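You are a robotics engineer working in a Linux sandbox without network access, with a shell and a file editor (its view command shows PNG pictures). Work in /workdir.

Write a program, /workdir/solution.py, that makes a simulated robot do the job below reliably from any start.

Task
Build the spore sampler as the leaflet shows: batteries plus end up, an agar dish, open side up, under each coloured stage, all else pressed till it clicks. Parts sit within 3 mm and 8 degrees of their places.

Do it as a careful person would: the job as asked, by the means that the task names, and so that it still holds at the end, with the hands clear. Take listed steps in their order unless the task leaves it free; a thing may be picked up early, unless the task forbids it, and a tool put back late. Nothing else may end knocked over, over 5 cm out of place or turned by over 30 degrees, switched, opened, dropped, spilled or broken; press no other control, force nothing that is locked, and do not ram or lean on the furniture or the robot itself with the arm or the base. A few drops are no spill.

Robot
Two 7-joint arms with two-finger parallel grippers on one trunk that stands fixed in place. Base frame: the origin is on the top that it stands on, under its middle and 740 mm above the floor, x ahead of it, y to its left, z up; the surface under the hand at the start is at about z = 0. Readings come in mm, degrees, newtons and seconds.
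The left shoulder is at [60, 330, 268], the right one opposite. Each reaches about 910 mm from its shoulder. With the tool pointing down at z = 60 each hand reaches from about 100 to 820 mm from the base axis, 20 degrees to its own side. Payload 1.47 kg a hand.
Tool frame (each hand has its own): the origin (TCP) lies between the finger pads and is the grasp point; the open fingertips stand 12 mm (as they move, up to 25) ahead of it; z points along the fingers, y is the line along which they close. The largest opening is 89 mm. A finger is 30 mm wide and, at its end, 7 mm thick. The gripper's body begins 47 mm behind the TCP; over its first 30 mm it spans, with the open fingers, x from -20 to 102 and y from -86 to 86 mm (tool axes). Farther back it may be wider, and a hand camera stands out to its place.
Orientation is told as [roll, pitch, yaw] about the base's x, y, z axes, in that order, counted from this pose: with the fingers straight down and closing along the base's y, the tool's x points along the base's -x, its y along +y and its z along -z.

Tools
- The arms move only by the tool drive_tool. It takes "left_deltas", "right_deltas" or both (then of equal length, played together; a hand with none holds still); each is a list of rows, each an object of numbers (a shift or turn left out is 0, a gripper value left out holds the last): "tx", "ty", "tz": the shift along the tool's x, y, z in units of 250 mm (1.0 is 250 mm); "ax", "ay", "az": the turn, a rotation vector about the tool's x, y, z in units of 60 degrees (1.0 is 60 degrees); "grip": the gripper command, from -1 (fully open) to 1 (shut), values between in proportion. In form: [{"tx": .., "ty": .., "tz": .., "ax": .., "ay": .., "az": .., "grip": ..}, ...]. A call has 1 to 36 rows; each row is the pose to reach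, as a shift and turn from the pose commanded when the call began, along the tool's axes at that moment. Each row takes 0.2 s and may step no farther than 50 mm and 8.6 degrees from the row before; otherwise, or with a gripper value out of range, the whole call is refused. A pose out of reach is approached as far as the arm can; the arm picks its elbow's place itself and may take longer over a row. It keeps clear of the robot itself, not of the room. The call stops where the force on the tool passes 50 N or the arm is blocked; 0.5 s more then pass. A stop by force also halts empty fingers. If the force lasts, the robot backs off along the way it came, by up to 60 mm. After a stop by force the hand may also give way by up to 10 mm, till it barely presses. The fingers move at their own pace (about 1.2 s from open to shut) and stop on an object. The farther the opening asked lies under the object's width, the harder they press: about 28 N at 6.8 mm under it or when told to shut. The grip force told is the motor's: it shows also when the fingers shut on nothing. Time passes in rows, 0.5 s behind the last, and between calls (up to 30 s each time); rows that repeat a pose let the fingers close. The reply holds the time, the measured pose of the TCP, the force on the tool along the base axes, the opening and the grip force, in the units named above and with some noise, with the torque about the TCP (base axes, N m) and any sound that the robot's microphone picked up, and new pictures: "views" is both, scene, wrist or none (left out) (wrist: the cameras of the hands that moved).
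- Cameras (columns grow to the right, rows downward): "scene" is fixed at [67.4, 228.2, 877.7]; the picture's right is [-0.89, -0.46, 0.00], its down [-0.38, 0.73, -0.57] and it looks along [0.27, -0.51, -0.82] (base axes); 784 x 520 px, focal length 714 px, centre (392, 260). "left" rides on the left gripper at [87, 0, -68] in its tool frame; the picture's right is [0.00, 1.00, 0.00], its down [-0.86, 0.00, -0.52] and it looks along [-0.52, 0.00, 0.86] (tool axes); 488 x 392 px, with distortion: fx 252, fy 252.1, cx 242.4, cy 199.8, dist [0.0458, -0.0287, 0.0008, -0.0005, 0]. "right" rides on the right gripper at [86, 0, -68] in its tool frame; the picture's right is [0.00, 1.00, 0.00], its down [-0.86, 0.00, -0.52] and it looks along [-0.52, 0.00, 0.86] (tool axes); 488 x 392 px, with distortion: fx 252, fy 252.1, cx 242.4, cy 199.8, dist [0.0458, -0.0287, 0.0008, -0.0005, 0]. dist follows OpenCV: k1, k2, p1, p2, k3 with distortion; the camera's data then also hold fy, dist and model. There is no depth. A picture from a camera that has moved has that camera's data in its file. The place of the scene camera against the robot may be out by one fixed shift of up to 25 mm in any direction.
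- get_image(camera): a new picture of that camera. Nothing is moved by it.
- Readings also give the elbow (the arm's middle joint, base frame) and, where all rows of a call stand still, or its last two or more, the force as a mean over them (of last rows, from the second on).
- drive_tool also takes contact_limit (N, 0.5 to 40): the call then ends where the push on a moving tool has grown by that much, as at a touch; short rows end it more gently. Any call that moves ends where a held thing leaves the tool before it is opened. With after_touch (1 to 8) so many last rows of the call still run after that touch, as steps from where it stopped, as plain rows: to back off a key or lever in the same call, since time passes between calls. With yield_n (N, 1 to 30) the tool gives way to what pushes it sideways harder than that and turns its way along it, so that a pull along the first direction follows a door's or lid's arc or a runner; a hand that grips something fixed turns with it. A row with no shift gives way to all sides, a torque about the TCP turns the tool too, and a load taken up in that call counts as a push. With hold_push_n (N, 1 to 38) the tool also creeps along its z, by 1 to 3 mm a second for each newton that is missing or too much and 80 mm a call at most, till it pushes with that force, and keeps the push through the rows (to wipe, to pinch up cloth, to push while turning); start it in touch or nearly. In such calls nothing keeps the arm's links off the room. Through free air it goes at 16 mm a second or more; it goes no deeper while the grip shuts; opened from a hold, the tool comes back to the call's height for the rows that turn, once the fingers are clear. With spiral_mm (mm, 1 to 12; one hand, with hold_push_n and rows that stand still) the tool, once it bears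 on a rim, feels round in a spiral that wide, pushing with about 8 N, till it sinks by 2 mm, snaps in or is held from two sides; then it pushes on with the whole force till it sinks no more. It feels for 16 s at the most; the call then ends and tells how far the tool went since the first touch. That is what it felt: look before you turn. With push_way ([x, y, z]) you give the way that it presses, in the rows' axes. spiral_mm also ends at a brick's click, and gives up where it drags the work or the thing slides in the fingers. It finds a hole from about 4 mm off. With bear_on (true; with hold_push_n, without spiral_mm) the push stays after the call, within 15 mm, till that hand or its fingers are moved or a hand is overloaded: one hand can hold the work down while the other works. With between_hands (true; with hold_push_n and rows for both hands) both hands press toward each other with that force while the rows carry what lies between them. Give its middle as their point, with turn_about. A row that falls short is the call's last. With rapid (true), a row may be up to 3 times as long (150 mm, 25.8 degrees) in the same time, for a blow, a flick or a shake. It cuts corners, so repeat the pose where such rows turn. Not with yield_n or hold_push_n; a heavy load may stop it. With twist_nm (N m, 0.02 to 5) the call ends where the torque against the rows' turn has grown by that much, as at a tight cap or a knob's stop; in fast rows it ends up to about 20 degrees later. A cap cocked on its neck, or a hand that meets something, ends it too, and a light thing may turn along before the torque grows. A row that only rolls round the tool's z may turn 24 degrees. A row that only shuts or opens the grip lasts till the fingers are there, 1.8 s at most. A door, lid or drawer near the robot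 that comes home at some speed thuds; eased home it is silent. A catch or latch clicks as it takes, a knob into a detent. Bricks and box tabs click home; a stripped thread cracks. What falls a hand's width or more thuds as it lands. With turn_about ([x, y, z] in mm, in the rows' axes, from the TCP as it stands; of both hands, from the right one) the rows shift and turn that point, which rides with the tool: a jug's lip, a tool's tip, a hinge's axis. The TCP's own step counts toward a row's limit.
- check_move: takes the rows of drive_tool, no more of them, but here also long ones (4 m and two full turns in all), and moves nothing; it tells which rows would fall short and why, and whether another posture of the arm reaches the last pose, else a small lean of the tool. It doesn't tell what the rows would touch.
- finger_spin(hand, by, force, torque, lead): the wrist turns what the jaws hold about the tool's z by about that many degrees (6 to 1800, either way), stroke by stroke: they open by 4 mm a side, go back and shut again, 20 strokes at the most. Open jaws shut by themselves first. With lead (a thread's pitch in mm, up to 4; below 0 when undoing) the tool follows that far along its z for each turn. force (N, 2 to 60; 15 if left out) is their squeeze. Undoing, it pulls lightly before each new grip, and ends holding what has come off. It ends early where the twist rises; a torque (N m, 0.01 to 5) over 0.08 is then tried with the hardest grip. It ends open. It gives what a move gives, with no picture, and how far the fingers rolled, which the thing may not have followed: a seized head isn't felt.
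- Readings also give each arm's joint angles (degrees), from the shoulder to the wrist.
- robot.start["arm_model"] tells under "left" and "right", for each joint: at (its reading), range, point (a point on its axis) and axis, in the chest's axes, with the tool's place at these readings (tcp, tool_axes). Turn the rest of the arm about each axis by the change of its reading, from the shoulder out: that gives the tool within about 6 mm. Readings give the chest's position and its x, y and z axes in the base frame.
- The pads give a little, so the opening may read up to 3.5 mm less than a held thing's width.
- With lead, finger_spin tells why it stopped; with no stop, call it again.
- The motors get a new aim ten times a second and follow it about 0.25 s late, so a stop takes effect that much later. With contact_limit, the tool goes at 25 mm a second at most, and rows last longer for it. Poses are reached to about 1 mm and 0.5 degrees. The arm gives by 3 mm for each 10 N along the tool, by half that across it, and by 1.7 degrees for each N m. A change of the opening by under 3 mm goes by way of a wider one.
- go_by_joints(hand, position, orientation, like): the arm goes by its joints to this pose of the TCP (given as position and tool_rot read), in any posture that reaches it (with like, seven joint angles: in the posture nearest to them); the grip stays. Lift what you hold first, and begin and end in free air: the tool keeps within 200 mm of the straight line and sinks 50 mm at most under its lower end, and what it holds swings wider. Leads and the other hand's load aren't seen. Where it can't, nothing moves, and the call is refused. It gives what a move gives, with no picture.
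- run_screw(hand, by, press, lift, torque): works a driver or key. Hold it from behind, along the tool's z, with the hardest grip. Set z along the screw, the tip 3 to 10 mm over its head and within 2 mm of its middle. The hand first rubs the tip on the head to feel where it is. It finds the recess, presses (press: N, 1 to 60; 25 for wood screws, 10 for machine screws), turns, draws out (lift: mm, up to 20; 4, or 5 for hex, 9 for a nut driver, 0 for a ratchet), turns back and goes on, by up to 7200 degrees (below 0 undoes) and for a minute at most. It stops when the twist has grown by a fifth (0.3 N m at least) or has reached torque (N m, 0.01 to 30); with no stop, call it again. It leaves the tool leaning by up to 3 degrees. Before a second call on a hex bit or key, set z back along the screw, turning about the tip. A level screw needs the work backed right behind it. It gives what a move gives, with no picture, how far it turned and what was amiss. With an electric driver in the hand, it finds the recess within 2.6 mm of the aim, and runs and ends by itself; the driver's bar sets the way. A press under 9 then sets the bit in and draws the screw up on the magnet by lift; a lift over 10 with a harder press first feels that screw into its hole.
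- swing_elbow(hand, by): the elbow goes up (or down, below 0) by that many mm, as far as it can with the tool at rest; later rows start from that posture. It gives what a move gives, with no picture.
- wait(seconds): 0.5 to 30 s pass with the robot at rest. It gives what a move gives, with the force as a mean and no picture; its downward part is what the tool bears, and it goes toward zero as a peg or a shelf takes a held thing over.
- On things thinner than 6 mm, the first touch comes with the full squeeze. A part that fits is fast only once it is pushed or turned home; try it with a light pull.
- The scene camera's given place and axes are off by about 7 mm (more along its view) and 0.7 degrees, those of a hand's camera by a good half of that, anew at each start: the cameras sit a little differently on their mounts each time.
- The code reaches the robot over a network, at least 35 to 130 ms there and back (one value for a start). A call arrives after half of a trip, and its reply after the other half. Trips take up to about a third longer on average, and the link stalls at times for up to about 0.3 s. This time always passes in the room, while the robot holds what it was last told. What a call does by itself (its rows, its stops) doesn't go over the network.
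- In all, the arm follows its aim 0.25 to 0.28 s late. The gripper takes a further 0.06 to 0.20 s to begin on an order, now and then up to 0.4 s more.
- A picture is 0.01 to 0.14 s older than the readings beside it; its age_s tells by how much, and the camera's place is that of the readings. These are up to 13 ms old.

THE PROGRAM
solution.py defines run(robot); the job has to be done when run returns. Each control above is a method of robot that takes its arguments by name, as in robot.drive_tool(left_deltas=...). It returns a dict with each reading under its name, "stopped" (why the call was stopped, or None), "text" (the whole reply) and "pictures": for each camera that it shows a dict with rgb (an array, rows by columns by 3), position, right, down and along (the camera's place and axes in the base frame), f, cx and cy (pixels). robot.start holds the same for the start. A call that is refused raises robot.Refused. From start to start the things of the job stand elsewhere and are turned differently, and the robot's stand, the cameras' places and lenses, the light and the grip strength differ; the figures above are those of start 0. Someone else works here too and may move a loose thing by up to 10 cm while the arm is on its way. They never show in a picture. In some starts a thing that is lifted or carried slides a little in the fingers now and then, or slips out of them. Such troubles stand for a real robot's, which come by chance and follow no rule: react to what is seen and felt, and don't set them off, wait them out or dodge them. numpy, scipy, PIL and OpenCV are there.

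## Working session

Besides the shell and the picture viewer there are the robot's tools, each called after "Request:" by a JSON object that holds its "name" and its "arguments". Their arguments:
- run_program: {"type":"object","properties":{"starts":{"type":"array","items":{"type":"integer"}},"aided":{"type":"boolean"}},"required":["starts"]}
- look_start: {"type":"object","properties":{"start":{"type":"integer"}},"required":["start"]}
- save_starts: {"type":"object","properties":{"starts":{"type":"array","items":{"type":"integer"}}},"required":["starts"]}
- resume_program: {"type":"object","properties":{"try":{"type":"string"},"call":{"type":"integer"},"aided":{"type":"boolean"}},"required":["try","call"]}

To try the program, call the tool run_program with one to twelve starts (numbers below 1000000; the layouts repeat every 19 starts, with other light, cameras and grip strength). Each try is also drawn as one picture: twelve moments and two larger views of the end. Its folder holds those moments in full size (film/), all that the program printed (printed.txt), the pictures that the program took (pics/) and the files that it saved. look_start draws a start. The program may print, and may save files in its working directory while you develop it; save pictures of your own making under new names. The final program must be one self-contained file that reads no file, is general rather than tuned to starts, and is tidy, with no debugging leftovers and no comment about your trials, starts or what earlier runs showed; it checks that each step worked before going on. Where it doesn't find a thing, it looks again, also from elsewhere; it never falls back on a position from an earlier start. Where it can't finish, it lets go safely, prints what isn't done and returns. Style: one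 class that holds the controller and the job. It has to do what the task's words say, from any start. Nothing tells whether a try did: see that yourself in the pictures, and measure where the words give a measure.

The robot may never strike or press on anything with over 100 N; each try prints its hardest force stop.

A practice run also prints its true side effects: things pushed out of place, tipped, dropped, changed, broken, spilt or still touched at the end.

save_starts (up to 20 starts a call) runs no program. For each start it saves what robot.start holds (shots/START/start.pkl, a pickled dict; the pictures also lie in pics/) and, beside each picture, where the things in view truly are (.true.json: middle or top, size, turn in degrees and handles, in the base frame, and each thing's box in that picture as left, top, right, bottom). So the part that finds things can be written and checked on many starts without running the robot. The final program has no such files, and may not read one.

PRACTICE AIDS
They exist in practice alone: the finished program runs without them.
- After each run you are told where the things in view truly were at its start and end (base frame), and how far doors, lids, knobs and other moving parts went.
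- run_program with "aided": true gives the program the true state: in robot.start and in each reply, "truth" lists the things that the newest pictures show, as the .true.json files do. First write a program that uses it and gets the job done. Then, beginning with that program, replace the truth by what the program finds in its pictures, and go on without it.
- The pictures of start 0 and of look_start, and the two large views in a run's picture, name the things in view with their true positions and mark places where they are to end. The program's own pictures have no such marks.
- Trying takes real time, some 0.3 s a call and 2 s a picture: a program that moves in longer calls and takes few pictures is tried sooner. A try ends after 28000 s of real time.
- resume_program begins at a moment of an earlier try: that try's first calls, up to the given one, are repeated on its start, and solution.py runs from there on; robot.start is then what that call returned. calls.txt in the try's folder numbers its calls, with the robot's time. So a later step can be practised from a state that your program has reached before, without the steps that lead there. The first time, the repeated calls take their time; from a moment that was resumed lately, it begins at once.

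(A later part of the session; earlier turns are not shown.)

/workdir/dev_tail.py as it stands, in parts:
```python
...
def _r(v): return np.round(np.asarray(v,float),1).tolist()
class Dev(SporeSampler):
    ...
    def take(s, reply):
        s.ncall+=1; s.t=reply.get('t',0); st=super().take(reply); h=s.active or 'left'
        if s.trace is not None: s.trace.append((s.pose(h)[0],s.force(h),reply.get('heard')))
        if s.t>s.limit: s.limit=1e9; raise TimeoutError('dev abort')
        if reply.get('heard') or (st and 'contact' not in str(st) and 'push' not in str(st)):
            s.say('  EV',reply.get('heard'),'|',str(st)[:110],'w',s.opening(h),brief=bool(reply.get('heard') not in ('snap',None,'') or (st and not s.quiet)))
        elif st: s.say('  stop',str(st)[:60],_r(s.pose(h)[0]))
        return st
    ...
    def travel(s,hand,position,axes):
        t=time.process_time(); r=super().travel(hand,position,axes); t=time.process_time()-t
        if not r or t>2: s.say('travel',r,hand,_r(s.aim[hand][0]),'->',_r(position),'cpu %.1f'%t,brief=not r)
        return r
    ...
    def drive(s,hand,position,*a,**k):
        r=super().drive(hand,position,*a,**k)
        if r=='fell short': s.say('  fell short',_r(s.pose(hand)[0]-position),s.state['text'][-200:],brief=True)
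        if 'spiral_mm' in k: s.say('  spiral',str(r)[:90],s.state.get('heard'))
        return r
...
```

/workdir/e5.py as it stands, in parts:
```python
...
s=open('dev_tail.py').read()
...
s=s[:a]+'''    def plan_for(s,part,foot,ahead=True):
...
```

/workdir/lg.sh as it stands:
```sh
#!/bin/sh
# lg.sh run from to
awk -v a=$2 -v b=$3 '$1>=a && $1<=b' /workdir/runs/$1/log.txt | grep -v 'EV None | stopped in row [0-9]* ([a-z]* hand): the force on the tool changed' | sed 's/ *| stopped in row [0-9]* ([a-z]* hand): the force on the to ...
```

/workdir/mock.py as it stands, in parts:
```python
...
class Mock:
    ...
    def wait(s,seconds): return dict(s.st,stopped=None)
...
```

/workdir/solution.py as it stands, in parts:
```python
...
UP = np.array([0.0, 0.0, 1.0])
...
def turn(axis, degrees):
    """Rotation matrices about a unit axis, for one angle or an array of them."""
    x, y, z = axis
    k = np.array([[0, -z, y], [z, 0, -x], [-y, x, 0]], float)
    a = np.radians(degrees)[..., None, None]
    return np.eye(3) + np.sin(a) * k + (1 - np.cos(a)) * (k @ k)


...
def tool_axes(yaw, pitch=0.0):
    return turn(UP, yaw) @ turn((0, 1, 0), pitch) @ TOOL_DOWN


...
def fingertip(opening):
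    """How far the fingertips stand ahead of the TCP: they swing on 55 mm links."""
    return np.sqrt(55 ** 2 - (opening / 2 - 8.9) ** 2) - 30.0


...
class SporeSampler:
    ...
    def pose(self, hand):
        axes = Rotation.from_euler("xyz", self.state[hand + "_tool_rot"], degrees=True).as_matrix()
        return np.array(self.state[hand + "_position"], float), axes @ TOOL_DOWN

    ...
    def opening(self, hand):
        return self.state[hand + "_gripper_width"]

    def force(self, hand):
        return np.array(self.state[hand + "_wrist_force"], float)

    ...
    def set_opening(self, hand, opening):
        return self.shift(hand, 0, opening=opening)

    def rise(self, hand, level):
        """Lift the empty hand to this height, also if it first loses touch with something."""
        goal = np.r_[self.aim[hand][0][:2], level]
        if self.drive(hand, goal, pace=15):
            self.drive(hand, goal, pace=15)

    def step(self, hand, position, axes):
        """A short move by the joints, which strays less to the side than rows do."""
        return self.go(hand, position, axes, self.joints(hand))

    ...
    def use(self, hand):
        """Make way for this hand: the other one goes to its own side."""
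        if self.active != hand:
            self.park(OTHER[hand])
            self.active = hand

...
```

```bash
cd /workdir; for r in 6 0 3; do echo == $r; grep " X \|press\|pushed\|lower.*\(cap\|False\|cone\)\|home.*False\|EV.*pop" runs/027_start$r/log.txt | cut -d' ' -f1,3- | sed 's/, / /g; s/  */ /g; s/| None//' | cut -c1-210; done; echo == 2; tail -22 runs/027_start2/log.txt | head -14| cut -c1-200
```

```text
== 6
91 press 6 4.1,0.0/0,0.9 2.8,0.2/0,0.2 1.7,0.1/0,0.3 1.1,0.3/1,0.6 0.9,0.2/2,0.7 -0.0,0.2/3,0.8*snap un 0
131 press 6 3.8,0.1/-1,0.2 2.7,0.2/0,0.4 1.5,0.1/1,0.6 0.6,0.2/0,0.8 0.4,0.4/2,0.4 -0.3,0.3/2,0.4*snap un 0
163 press 6 3.4,1.0/-0,1.2 2.6,1.1/0,0.7 1.4,1.1/-1,0.4 1.1,1.1/1,0.3 1.0,1.1/3,0.6 0.2,1.1/3,1.3*snap un 0
216 press 6 4.1,0.1/0,0.2 3.0,0.0/0,1.3 1.9,0.3/-0,0.2 1.2,0.4/1,1.0 0.2,0.3/2,1.1*snap un 0
236 EV pop pop pop  w 38.2
244 EV pop  w 55.4
250 press 12 29.9,0.8/4,3.0*snap 29.9,0.8/6,4.0 29.9,0.7/9,4.4 29.9,0.7/10,5.9 29.9,0.7/15,6.1 un 1
252 pushed purple stage right lean 45 un 1
262 press 12 29.8,0.0/3,0.4 29.8,0.1/7,2.1 29.8,0.1/9,2.6 29.8,0.1/12,4.3 29.8,0.1/14,4.2 un 1
264 pushed purple stage right lean 45 un 1
268 pushed blue stage right lean 30 un 1
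273 press 12 un 0
275 pushed green stage right lean 0 un 0
301 press 6 3.3,0.1/-0,0.9 2.2,0.3/0,0.7 1.6,0.4/0,0.8 0.6,0.6/2,1.1*snap un 0
334 lower inlet cone True from [0.3 0.4 10.3] to [-0.5 0.1 5.4] F [0.3 -0.4 -0.9] un 1
343 press 6 6.8,0.0/-0,0.5 5.6,0.1/0,0.6 5.3,0.1/1,0.4 4.1,0.1/3,0.9*snap un 0
365 lower dust cap True from [-0.3 -0.1 17.5] to [-0.4 -0.4 12.2] F [0.4 -0.4 0.2] un 1
377 EV pop pop  w 3.9
377 press 6 3.9,0.2/1,1.0 2.4,0.1/0,1.3 2.0,0.2/0,0.8 1.7,0.4/4,1.3 1.6,0.7/5,1.4 1.6,0.7/5,1.7 1.3,0.5/8,1.9*pop+pop un 3
387 press 12 un 0
389 pushed purple stage left lean 45 un 0
389 X built net 7 pops 6
394 EV pop  w 26.4
396 X side [-1.9 -0.5 0.2]pop un 1
406 press 12 30.1,0.0/3,1.4 30.2,0.2/5,2.0*snap un 0
408 pushed purple stage left lean 45 un 0
408 X mended net 7
415 EV pop  w 26.5
420 X side [-1.5 1.3 2.6]pop [-2.8 1.1 4.4]None [-3.1 0.7 5.7]None [-3.5 0.7 6.9]None un 1
428 press 12 30.0,0.0/2,1.4 30.1,0.3/5,2.2*snap un 0
430 pushed purple stage left lean 45 un 0
430 X mended net 7
== 0
89 press 6 2.2,0.1/-1,0.3 1.6,0.1/1,0.3 1.4,0.1/2,0.1 0.5,0.3/3,0.9*snap un 0
122 press 6 2.4,0.1/0,1.1 1.5,0.0/-0,0.3 1.3,0.1/1,0.6 0.2,0.1/3,2.0*snap un 0
153 press 6 3.6,0.2/0,0.1 2.6,0.1/-1,0.7 1.6,0.2/0,0.9 1.4,0.1/2,0.3 0.3,0.1/2,1.1*snap un 0
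176 EV pop pop  w 37.7
191 press 12 30.8,0.1/2,0.1 30.8,0.1/6,1.5 30.8,0.1/9,2.5 30.7,0.1/11,2.9 30.7,0.1/14,4.6 30.5,0.2/17,5.4 un 1
193 pushed purple stage right lean 30 un 1
205 press 12 29.5,0.0/2,2.1 29.5,0.0/5,3.5 29.5,0.0/8,4.8 29.5,0.0/12,4.8 29.5,0.1/13,5.9 un 1
207 pushed purple stage right lean 30 un 1
212 EV snap pop  w 55.4
218 press 12 25.8,0.0/2,1.6 25.8,0.0/4,2.1 25.8,0.1/8,3.7 25.8,0.1/10,3.6 25.8,0.2/12,6.3 un 1
220 pushed blue stage right lean 0 un 1
226 press 12 un 0
228 pushed purple stage right lean 30 un 0
257 press 6 4.3,0.0/-0,0.4 3.0,0.2/-0,0.9 2.3,0.2/1,0.5 2.1,0.4/2,0.6 1.1,0.4/3,1.0*snap un 0
322 press 6 4.0,0.3/0,1.1 3.0,0.2/0,0.9 2.5,0.1/2,0.3 1.3,0.4/2,0.4*snap un 0
341 lower inlet cone True from [0.0 0.2 10.9] to [0.2 0.1 5.6] F [-0.7 0.0 -0.7] un 1
350 press 6 4.0,0.1/1,0.4 3.0,0.2/-0,1.2 2.7,0.1/2,0.3 1.8,0.4/3,0.4*snap un 0
373 lower dust cap True from [-1.0 -0.3 18.2] to [0.2 0.2 12.6] F [0.6 0.6 0.4] un 1
384 press 6 3.7,0.1/0,1.4 3.0,0.0/1,0.7 2.9,0.2/3,0.5 2.8,0.4/3,0.3 2.7,0.8/6,0.9 2.6,0.6/8,1.2 un 1
386 X built net 7 pops 3
392 EV pop  w 26.8
394 X side un 1
407 press 12 28.2,0.0/3,1.5 28.2,0.0/6,1.8 28.2,0.0/9,3.2 28.2,0.1/12,2.9 28.1,0.1/15,4.8 un 1
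409 pushed purple stage right lean 60 un 1
416 EV pop  w 55.5
422 press 12 29.6,0.0/3,2.1 29.6,0.0/6,3.3 29.6,0.0/9,2.5 29.6,0.0/12,4.2 29.6,0.1/14,5.6*snap un 1
424 pushed blue stage right lean 45 un 1
432 press 12 27.7,0.4/3,3.0*snap un 0
434 pushed purple stage right lean 60 un 0
434 X mended net 7
439 EV pop  w 26.4
444 X side [-1.4 -0.4 2.2]pop [-2.7 -0.2 3.6]None [-2.5 0.7 5.2]None [-2.7 0.6 8.3]None un 1
451 press 12 27.5,0.6/2,1.9*snap un 0
453 pushed purple stage right lean 60 un 0
453 X mended net 7
== 3
94 press 6 5.1,0.4/-0,0.3 3.8,0.4/-0,0.5 2.6,0.3/-0,0.7 1.6,0.2/-0,0.4 1.1,0.3/3,1.1 0.2,0.4/3,0.7*snap un 0
140 press 6 4.2,0.2/0,1.2 3.0,0.4/-1,0.7 2.2,0.4/-0,0.2 1.7,0.2/1,0.7 1.3,0.2/1,0.5 0.4,0.2/3,1.3*snap un 0
171 press 6 3.8,0.2/0,1.2 2.9,0.1/0,0.7 1.7,0.1/-1,0.9 1.5,0.3/1,0.5 0.5,0.4/2,0.1*snap un 0
266 press 6 3.3,0.1/0,0.6 2.2,0.1/0,1.2 1.7,0.1/1,1.1 1.5,0.1/2,0.3 0.2,0.2/3,0.2*snap un 0
322 press 6 4.5,0.1/0,0.7 3.4,0.2/0,0.6 2.2,0.1/0,1.3 1.5,0.0/2,0.8 0.3,0.3/4,1.4*snap un 0
356 lower inlet cone True from [0.2 0.7 11.3] to [0.2 0.3 5.3] F [-0.8 0.4 -0.1] un 1
366 press 6 3.8,0.2/-1,1.0 2.7,0.2/-1,0.4 2.2,0.2/2,0.2 2.0,0.1/2,0.1 1.1,0.3/3,0.4*snap un 0
385 lower dust cap True from [0.2 0.2 17.1] to [0.3 -0.0 13.2] F [-0.1 -0.4 -0.1] un 1
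396 EV pop  w 3.7
397 press 6 4.1,0.1/-1,0.8 3.1,0.2/0,0.4 2.1,0.2/2,0.4 2.0,0.2/2,0.1 1.8,0.4/4,0.5 1.7,0.6/5,1.8*pop 1.7,0.7/6,1.2 un 2
407 EV pop  w 3.4
409 EV pop  w 3.4
409 press 12 4.0,0.1/0,0.9 3.1,0.1/1,1.4 2.2,0.3/1,0.4 2.1,0.3/2,0.6 2.0,0.3/4,1.1 1.9,0.6/7,1.9 1.8,0.3/8,1.9*pop 1.5,1.1/10,2.9 1.4,0.8/12,2.6*pop un 3
422 press 12 30.7,0.0/-0,0.6 30.7,0.0/5,2.8 30.7,0.0/7,2.9 30.7,0.1/11,4.0 30.6,0.1/13,4.6 un 1
424 pushed purple stage left lean 45 un 1
436 press 12 30.8,0.0/3,1.8 30.8,0.0/6,2.3 30.8,0.0/7,3.1 30.8,0.0/9,3.9 30.7,0.1/12,5.4 30.7,0.1/15,6.9 un 1
438 pushed purple stage left lean 45 un 1
443 EV pop  w 55.6
450 press 12 30.5,0.1/2,1.6 30.4,0.1/5,1.3 30.4,0.1/8,2.4 30.3,0.1/11,3.7 30.3,0.2/12,4.8 30.2,0.2/14,5.9 un 2
452 pushed blue stage left lean 45 un 2
456 pushed green stage left lean 45 un 2
468 EV pop  w 56.0
469 press 12 30.0,0.0/1,0.9 29.9,0.1/5,2.3 29.9,0.1/7,2.0 29.9,0.2/10,3.1 29.6,0.8/11,4.0*pop 29.6,0.9/13,4.4 un 3
471 pushed yellow stage left lean 30 un 2
485 press 12 30.6,0.0/3,2.1 30.6,0.0/5,2.5 30.6,0.0/7,2.4 30.6,0.1/10,3.9 30.6,0.1/13,4.5 30.6,0.1/14,6.3 un 1
487 pushed purple stage left lean 45 un 1
500 press 12 30.6,0.0/1,0.7 30.6,0.1/3,0.7 30.5,0.1/8,4.3 30.5,0.1/10,3.3 30.5,0.1/12,4.9 30.1,0.2/15,5.5 un 1
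502 pushed purple stage left lean 45 un 1
514 EV pop  w 55.6
514 press 12 31.0,0.1/3,0.3 30.9,0.1/5,2.1 30.9,0.1/8,3.1 30.8,0.2/9,3.2 30.7,0.2/11,5.0 30.7,0.3/13,4.2*pop un 2
516 pushed blue stage left lean 45 un 2
529 EV pop  w 55.8
530 press 12 30.8,0.0/3,1.0 30.8,0.0/4,2.5 30.8,0.0/8,3.3 30.8,0.1/10,3.7 30.8,0.1/13,4.3 30.7,0.5/14,5.2*pop 30.7,0.6/17,6.1 un 2
532 pushed green stage left lean 45 un 1
532 X built net 6 pops 7
539 EV pop  w 26.8
541 X side [-0.2 0.9 0.1]None [-2.6 -0.8 0.9]None [-1.9 1.0 0.0]pop un 0
541 X mended net 6
548 EV pop  w 26.9
550 EV pop  w 26.9
552 X side [-1.1 1.5 2.7]None [-2.9 1.1 3.8]pop [-2.6 0.6 5.3]None [-2.1 1.1 5.6]pop un 1
563 press 12 30.1,0.0/2,1.1 30.1,0.0/5,2.1 30.1,0.1/7,3.3 30.0,0.1/11,3.7 30.0,0.1/13,5.0*snap un 0
565 pushed purple stage left lean 45 un 0
565 X mended net 6
== 2
368 544s   sight v82 dust cap [477.3, -32.6, 9.0] tilt 0.0 like 0.53 match 0.63 ERR[-0.7, 0.4, -0.1] tilt0 moved [-0.2, 0.2, -0.0]
370 545s   sight v83 dust cap [476.3, -32.9, 9.0] tilt 0.0 like 0.32 match 0.43 ERR[-1.7, 0.1, -0.1] tilt0 moved [-1.0, -0.3, -0.0]
375 551s   grip True w 26.7 at [476.0, -32.7, 36.8]
378 554s   held v84 dust cap [392.9, -75.1, 277.8] tilt 33.6 like 0.32 match 0.65 ERR[-4.9, 2.0, 2.3] tilt0 change [-0.6, -0.4, -4.1] 33.6 deg
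378 554s   sight v84 base [392.1, -79.4, 9.0] tilt 0.0 like 0.70 match 0.93 ERR[-0.9, 0.6, -0.5] tilt0 moved [-0.1, 0.6, -0.0]
378 554s   sight v84 inlet cone [392.8, -74.7, 165.0] tilt 0.0 like 0.54 match 0.63 ERR[-0.2, 0.3, -1.0] tilt0 moved [0.0, -0.7, 0.0]
379 558s   EV pop | stopped in row 15 (right hand): the force on the tool changed by as much as was asked; the commanded pose now  w 26.7
380 561s FAILED cap
381 564s   EV thud | None w 68.5
389 577s   EV snap | None w 56.1
389 577s   press 12 30.0,0.1/3,1.1*snap un 0
391 581s   pushed purple stage right lean 45 un 0
391 581s X built net 6 pops 2
391 581s Traceback (most recent call last):
```

```bash
cd /workdir; ./lg.sh 027_start6 228 240; ./lg.sh 027_start0 168 180; cat > x2.py <<'E'

class Exp(Dev):
    def build(s):
        P=np.array((393.,25,55))
        s.drive('left',s.pose('left')[0]+100*UP); s.drive('right',s.pose('right')[0]+100*UP)
        for h,cases in ('left',((180,0,0,6),(180,0,0,0),(90,0,0,0),(180,5,0,0),(180,5,5,0),(90,5,5,0),(180,-5,-5,0))),('right',((-135,0,0,0),(-135,5,5,0))):
          s.use(h)
          for yaw,pitch,roll,w in cases:
            A=tool_axes(yaw,pitch)@turn((1,0,0),roll); c=np.array([-15*np.sign(round(A[2,0],3)),-7*np.sign(round(A[2,1],3)),fingertip(w)])
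            home=P-A@c; s.set_opening(h,w); s.travel(h,home+110*UP,A); s.drive(h,home+5*UP,A,pace=10,contact_limit=3)
            p,a=s.pose(h); s.take(s.robot.wait(seconds=2)); F0=s.force(h); T0=np.array(s.state[h+'_torque']); o=[]; w0=s.opening(h); last=p
            for i in range(1,14):
                s.step(h,p-1.08*i*UP,a)
                if s.force(h)[2]-F0[2]<1.5: last=s.pose(h)[0]; continue
                s.take(s.robot.wait(seconds=2)); F=s.force(h)-F0; T=np.array(s.state[h+'_torque'])-T0
                o.append('F%.1f,%.1f,%.0f'%tuple(F))
                if F[2]>10: break
            tipz=-(a@c)[2]; r=np.array([-T[1]*1000-tipz*F[0],T[0]*1000-tipz*F[1],0])/F[2]; r[2]=-tipz
            print(h[0],yaw,pitch,roll,'w',w0,s.opening(h),*o,'d',*_r(s.pose(h)[0]-last)[:2],'z %.1f'%(s.pose(h)[0]-home)[2],'cop',*_r(r@a)[:2])
            s.rise(h,home[2]+110)
def run(robot):
    Exp(robot).build()
E
cat src/*.py dev_tail.py x2.py > solution.py
```

```text
230 369s held v53 agar dish [393.4 -124.6 223.2] tilt 0.1 like 0.42 match 0.57 ERR[0.4 0.4 -0.3] tilt0 change [0.1 -0.1 0.0] 0.0 deg
230 369s sight v53 base [393.8 -129.4 8.9] tilt 0.0 like 0.66 match 0.90 ERR[0.8 0.6 -0.6] tilt0 moved [0.4 0.4 -0.1]
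230 369s sight v53 yellow stage [393.8 -124.5 120.8] tilt 0.0 like 0.69 match 0.69 ERR[0.8 0.5 -0.7] tilt0 moved [-0.5 0.1 -0.1]
234 375s held v54 agar dish [391.1 -126.0 152.1] tilt 2.0 like 0.42 match 0.60 ERR[-0.7 0.1 -0.4] tilt2 change [-1.8 -0.3 3.5] 2.0 deg
236 377s EV pop pop pop | None w 38.2
236 377s lower agar dish True from [-0.3 0.1 11.2] to [0.2 0.3 2.6] F [-0.3 -0.5 1.7] un 3
237 378s EV snap snap | None w 48.1
239 380s sits True v55 agar dish [394.1 -124.3 143.1] tilt 0.1 like 0.65 match 0.81 ERR[0.1 0.7 -0.4] tilt0 off [0.3 0.1 0.2]
168 283s held v39 agar dish [412.8 -251.5 198.4] tilt 1.5 like 0.56 match 0.68 ERR[-2.0 -1.4 -2.1] tilt0 change [-2.9 0.9 3.6] 1.4 deg
168 283s sight v39 base [415.0 -246.6 8.2] tilt 0.1 like 0.74 match 0.97 ERR[-0.0 -0.6 -1.3] tilt0 moved [-0.1 -0.4 -0.5]
168 283s sight v39 green stage [416.4 -251.3 98.1] tilt 0.1 like 0.63 match 0.69 ERR[0.3 -0.3 -1.4] tilt0 moved [0.2 0.2 -0.1]
172 288s held v40 agar dish [415.2 -251.1 132.4] tilt 0.2 like 0.56 match 0.60 ERR[-2.8 -1.1 -2.1] tilt2 change [-0.6 0.0 -0.0] 0.1 deg
176 292s EV pop pop | None w 37.7
176 292s lower agar dish True from [1.2 0.2 10.8] to [0.2 0.6 2.4] F [-1.0 -1.0 1.8] un 2
179 295s sits True v41 agar dish [417.3 -250.4 121.6] tilt 5.7 like 0.53 match 0.88 ERR[-1.3 -0.8 -2.0] tilt7 off [0.9 1.0 1.4]
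```

Request:
{"name": "run_program", "arguments": {"starts": [4], "aided": true}}

```text
start 4: the program ran to its end; ended at 290 s after 160 calls; force stops 0; side effects: none; picture: runs/028_start4/film.png
truly, at the start (base frame, mm): sampler base middle [393.0, 20.0, 35.0], turned -90.0 degrees; agar dish middle [543.0, -246.0, 12.0], turned -145.0 degrees; agar dish middle [370.0, -273.0, 17.0], turned 179.0 degrees; agar dish middle [373.0, -118.0, 17.0], turned -4.0 degrees; agar dish middle [225.0, -41.0, 17.0], turned -163.0 degrees; agar dish middle [302.0, -18.0, 17.0], turned 169.0 degrees; sampler battery middle [217.0, -194.0, 34.0], turned -13.0 degrees; sampler battery middle [189.0, -322.0, 13.0], turned 179.0 degrees; purple jet stage middle [385.0, 193.0, 23.0], turned -135.0 degrees; blue jet stage middle [468.0, 305.0, 23.0], turned -90.0 degrees; green jet stage middle [483.0, 215.0, 23.0], turned -90.0 degrees; yellow jet stage middle [378.0, 305.0, 23.0], turned -90.0 degrees; red jet stage middle [143.0, 153.0, 14.0], turned 98.0 degrees; inlet cone middle [242.0, 84.0, 29.0], turned -14.0 degrees; dust cap middle [248.0, -103.0, 17.0], turned -92.0 degrees; flow meter middle [325.0, -246.0, 47.0], turned 57.0 degrees
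truly, at the end (base frame, mm): sampler base middle [394.0, 19.0, 35.0], turned -90.0 degrees; agar dish middle [545.0, -246.0, 12.0], turned -145.0 degrees; agar dish middle [371.0, -273.0, 17.0], turned 179.0 degrees; agar dish middle [374.0, -118.0, 17.0], turned -4.0 degrees; agar dish middle [226.0, -41.0, 17.0], turned -163.0 degrees; agar dish middle [303.0, -18.0, 17.0], turned 169.0 degrees; sampler battery middle [218.0, -194.0, 34.0], turned -13.0 degrees; sampler battery middle [189.0, -322.0, 13.0], turned 179.0 degrees; purple jet stage middle [386.0, 193.0, 23.0], turned -135.0 degrees; blue jet stage middle [469.0, 305.0, 23.0], turned -90.0 degrees; green jet stage middle [484.0, 215.0, 23.0], turned -90.0 degrees; yellow jet stage middle [379.0, 305.0, 23.0], turned -90.0 degrees; red jet stage middle [143.0, 153.0, 14.0], turned 98.0 degrees; inlet cone middle [243.0, 84.0, 29.0], turned -14.0 degrees; dust cap middle [249.0, -103.0, 17.0], turned -92.0 degrees; flow meter middle [326.0, -246.0, 47.0], turned 57.0 degrees
l 180 0 0 w 5.9 5.3 F-1.2,0.3,4 F-2.9,1.4,8 F-3.5,2.2,10 F-3.7,3.2,11 d 0.2 -0.3 z 0.0 cop 2.9 -0.1
l 180 0 0 w 0.0 0.0 F0.3,1.6,-0 F-0.5,0.1,3 F-2.6,2.0,8 F-2.9,2.8,11 d 0.0 -0.2 z -0.1 cop 4.8 -1.1
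l 90 0 0 w 0.0 0.0 F0.1,-0.1,3 F-1.2,2.0,7 F-2.6,3.4,9 F-3.7,4.0,11 d 0.2 -0.1 z 0.0 cop 7.8 0.9
l 180 5 0 w 0.0 0.0 F0.5,0.1,2 F-1.7,0.6,6 F-2.8,2.1,8 F-3.0,2.5,9 F-5.5,4.3,11 d 0.0 -0.2 z 3.2 cop 9.8 4.6
l 180 5 5 w 0.0 0.0 F1.1,-1.6,2 F0.6,0.4,5 F-0.8,1.9,7 F-1.7,2.0,10 F-4.3,2.8,11 d 0.2 -0.5 z 2.7 cop 7.5 8.6
l 90 5 5 w 0.0 0.0 F-1.4,0.5,5 F-1.8,2.0,6 F-2.1,3.2,9 F-3.0,3.7,11 d 0.2 -0.1 z 2.8 cop 9.3 4.4
l 180 -5 -5 w 0.0 0.0 F-1.8,0.8,6 F-2.6,1.0,7 F-3.5,2.2,11 d 0.1 -0.2 z 2.6 cop -0.2 -6.1
r -135 0 0 w 0.3 0.3 F-0.7,-1.9,3 F-0.9,-0.3,5 F-2.5,-2.3,8 F-1.5,-1.0,8 F-3.2,-2.5,10 d 0.0 0.3 z -0.1 cop 6.8 3.9
r -135 5 5 w 0.3 0.3 F-0.1,-0.4,2 F0.7,0.4,3 F-1.2,-1.2,6 F-2.5,-2.0,8 F-3.0,-2.5,10 F-3.4,-4.2,12 d 0.3 0.1 z 2.8 cop 14.4 1.1
```

```bash
cd /workdir && wc -l src/*.py && cat build.sh && cat dev_tail.py
```

```text
   29 src/10_head.py
   73 src/15_geom.py
  118 src/17_shapes.py
   82 src/18_kit.py
  151 src/20_motion.py
  180 src/30_vision.py
  216 src/35_find.py
  171 src/40_plan.py
  192 src/50_look.py
  289 src/60_job.py
 1501 total
#!/bin/sh
cd /workdir
if [ "$1" = final ]; then cat src/*.py > solution.py; else cat src/*.py dev_tail.py > solution.py; fi
python3 -m py_compile solution.py && wc -l solution.py


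import pickle, time, traceback
np.set_printoptions(precision=1, suppress=True, linewidth=200)
def _r(v): return np.round(np.asarray(v,float),1).tolist()
class Dev(SporeSampler):
    def __init__(s, robot):
        s.meta=[]; s.truth=robot.start.get('truth'); s.ncall=0; s.lines=[]; s.t=0; s.brief=[]; s.slips=0
        super().__init__(robot)
    def say(s,*a,brief=False):
        line='%d %.0fs '%(s.ncall,s.t)+' '.join(str(x) for x in a); s.lines.append(line)
        if brief: s.brief.append(line)
    def take(s, reply):
        s.ncall+=1; s.t=reply.get('t',0); st=super().take(reply); h=s.active or 'left'
        if s.trace is not None: s.trace.append((s.pose(h)[0],s.force(h),reply.get('heard')))
        if s.t>s.limit: s.limit=1e9; raise TimeoutError('dev abort')
        if reply.get('heard') or (st and 'contact' not in str(st) and 'push' not in str(st)):
            s.say('  EV',reply.get('heard'),'|',str(st)[:110],'w',s.opening(h),brief=bool(reply.get('heard') not in ('snap',None,'') or (st and not s.quiet)))
        elif st: s.say('  stop',str(st)[:60],_r(s.pose(h)[0]))
        return st
    quiet=False; limit=1500
    def go(s,hand,position,axes,q):
        n=s.ncall; r=super().go(hand,position,axes,q)
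        if r and n==s.ncall: s.ncall+=1; s.say('GO refused',hand,_r(position),r[:200],brief=True)
        return r
    def travel(s,hand,position,axes):
        t=time.process_time(); r=super().travel(hand,position,axes); t=time.process_time()-t
        if not r or t>2: s.say('travel',r,hand,_r(s.aim[hand][0]),'->',_r(position),'cpu %.1f'%t,brief=not r)
        return r
    def snap(s, hand):
        o=s.listen(s.robot.get_image(camera=hand)); s.ncall+=1; o.get('heard') and s.say('  EV pic',o['heard'],brief=True); p=o['pictures'][hand]; s.truth=o.get('truth')
        v=s.view_of(hand,p); v.n=len(s.meta); v.truth=s.truth
        s.meta.append(dict(call=s.ncall,jpg=cv2.imencode('.png',v.rgb)[1],view={k:x for k,x in vars(v).items() if k not in('rgb','layers','held')},
            held=v.held and s.dump(v.held),mount={h:m.copy() for h,m in s.mount.items()},parts=[s.dump(p) for p in s.parts],base=s.base and s.dump(s.base),
            board=s.board and s.dump(s.board),fixtures=s.fixtures,cloths=s.cloths))
        return v
    def dump(s,t): return {k:(x.name if k=='shape' else id(x) if k=='tag' else x) for k,x in vars(t).items()}
    def err(s,t,truth=None):
        key=t.shape.name.split()[0] if t.shape.name!='battery' else 'sampler battery'
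        key={'battery':'cover'}.get(key,key)
        c=[u for u in (truth or s.truth or []) if key in u['name']]
        if not c: return ''
        m=t.place+t.axes[:,2]*(25.5 if t.shape is BASE else 13.5 if 'stage' in t.shape.name else t.shape.height/2)
        u=min(c,key=lambda u:np.linalg.norm(m-u['centre']))
        return 'ERR%s tilt%s'%(_r(m-u['centre']),u['tilt'])
    def desc(s,t): return '%s %s tilt %.1f like %.2f match %.2f %s'%(t.shape.name,_r(t.place),tilt(t),getattr(t,'likeness',-1),getattr(t,'match',-1),s.err(t))
    def survey(s):
        r=super().survey()
        if r:
            s.say('survey base',_r(s.base.place),'yaw %.0f'%heading(s.base.axes[:,0]),'match %.2f'%s.base.match,'missing',dict(s.missing()),'cpu %.0f'%time.process_time(),brief=True)
            s.say('mounts',s.mount)
            for p in s.parts: s.say('  ',s.desc(p))
        return r
    def install(s,kind,foot):
        s.say('== install',kind); r=super().install(kind,foot)
        if not r: s.say('FAILED',kind,brief=True)
        return r
    def plan_for(s,part,foot,ahead=True):
        t=time.process_time(); p=super().plan_for(part,foot,ahead)
        if ahead: s.say('plan',part.shape.name,_r(part.place),'tilt %.0f'%tilt(part),p and '%s cost %.1f lean %.0f/%.0f w %.0f open %.0f seat %s'%(p.hand,p.cost,angle(p.hold.axes[:,2],-UP),angle(p.way.axes[:,2],-UP),p.hold.width,p.opening,p.target.seated),'cpu %.1f'%(time.process_time()-t),brief=not p or not p.target.seated)
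        return p
    def sight(s,thing,view,slack):
        r=super().sight(thing,view,slack); s.say('  sight v%d'%view.n,s.desc(r),'moved',_r(r.place-thing.place)); return r
    def sight_held(s,hand,view):
        a=s.held[hand]; super().sight_held(hand,view); b=s.held[hand]; d=b.place-a.place; an=angle(a.axes[:,2],b.axes[:,2])
        s.say('  held v%d'%view.n,s.desc(s.in_room(hand)),'change',_r(d),'%.1f deg'%an,brief=np.linalg.norm(d)>3 or an>5)
    def gone(s,part,views):
        r=super().gone(part,views)
        if r: s.say('  gone',[v.n for v in views],s.desc(part),brief=True)
        return r
    def seek(s,point):
        s.say('seek',_r(point),dict(s.missing()),brief=True); super().seek(point); s.say('seek done',dict(s.missing()),brief=bool(s.missing()))
    def take_stock(s,views):
        t=time.process_time(); r=super().take_stock(views)
        for p in r: s.say('  found',[views[0].n,views[-1].n],s.desc(p),'cpu %.0f'%(time.process_time()-t),brief=True)
        return r
    def grip(s,hand,part,width):
        r=super().grip(hand,part,width); s.say('  grip',r,'w',s.opening(hand),'at',_r(s.pose(hand)[0]),brief=not r); return r
    def lowered(s,f,hand,target):
        a=s.in_room(hand).place; s.quiet=True; r=f(hand,target); s.quiet=False
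        s.say('  lower',target.shape.name,r,'from',_r(a-target.place),'to',_r(s.in_room(hand).place-target.place),'F',_r(s.force(hand)),'un',s.unclicked,brief=not r); return r
    def lower(s,hand,target): return s.lowered(super().lower,hand,target)
    def lower_on_stack(s,hand,target): return s.lowered(super().lower_on_stack,hand,target)
    def press(s,hand,limit):
        s.trace=[]; r=super().press(hand,limit); tr=s.trace; s.trace=None; p=tr[0][0]
        s.say('  press',limit,' '.join('%.1f,%.1f/%.0f,%.1f%s'%(x[2]-s.z0,np.hypot(*(x-p)[:2]),f[2],np.hypot(*f[:2]),'*'+h.replace(', ','+') if h else '') for x,f,h in tr[1:]),'un',s.unclicked); return r
    def press_home(s,hand,part):
        s.z0=part.place[2]+part.shape.top+fingertip(PINCH); s.quiet=True; r=super().press_home(hand,part); s.quiet=False
        s.say('  home',part.shape.name,r,'un',s.unclicked,brief=not r or s.unclicked); return r
    def push_down(s,part):
        s.z0=part.place[2]; super().push_down(part); s.say('  pushed',part.shape.name,s.active,'lean %.0f'%angle(s.aim[s.active][1][:,2],-UP),'un',s.unclicked,brief=True)
    def listen(s,reply):
        h=str(reply.get('heard')); s.net+=h.count('snap')-h.count('pop'); s.pops+=h.count('pop'); return super().listen(reply)
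    net=pops=0
    def drive(s,hand,position,*a,**k):
        r=super().drive(hand,position,*a,**k)
        if r=='fell short': s.say('  fell short',_r(s.pose(hand)[0]-position),s.state['text'][-200:],brief=True)
        if 'spiral_mm' in k: s.say('  spiral',str(r)[:90],s.state.get('heard'))
        return r
    def follow_base(s,views):
        r=super().follow_base(views); s.say('follow base',r,s.desc(s.last),brief=True); return r
    trace=None
    def judged(s,thing,views):
        r=super().judged(thing,views); s.last=r; return r
    def sits(s,hand,part):
        n=len(s.meta); r=super().sits(hand,part); s.say('  sits',r,'v%d'%n,s.desc(s.last),'off',_r(s.last.place-part.place),brief=not r or len(s.meta)>n+1); return r
def run(robot):
    s=Dev(robot)
    try: s.build()
    except BaseException: s.say(traceback.format_exc()[-500:] if 'dev abort' not in traceback.format_exc() else 'ABORT',brief=True)
    open('log.txt','w').write('\n'.join(s.lines)+'\n')
    pickle.dump(dict(meta=s.meta,start={k:v for k,v in robot.start.items() if k!='pictures'}),open('meta.pkl','wb'))
    print('\n'.join(l[:130] for l in s.brief[1:] if 'force on the tool changed' not in l)[:700]); print('t %.0f calls %d pics %d cpu %.0f net %d pops %d'%(s.t,s.ncall,len(s.meta),time.process_time(),s.net,s.pops))
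```

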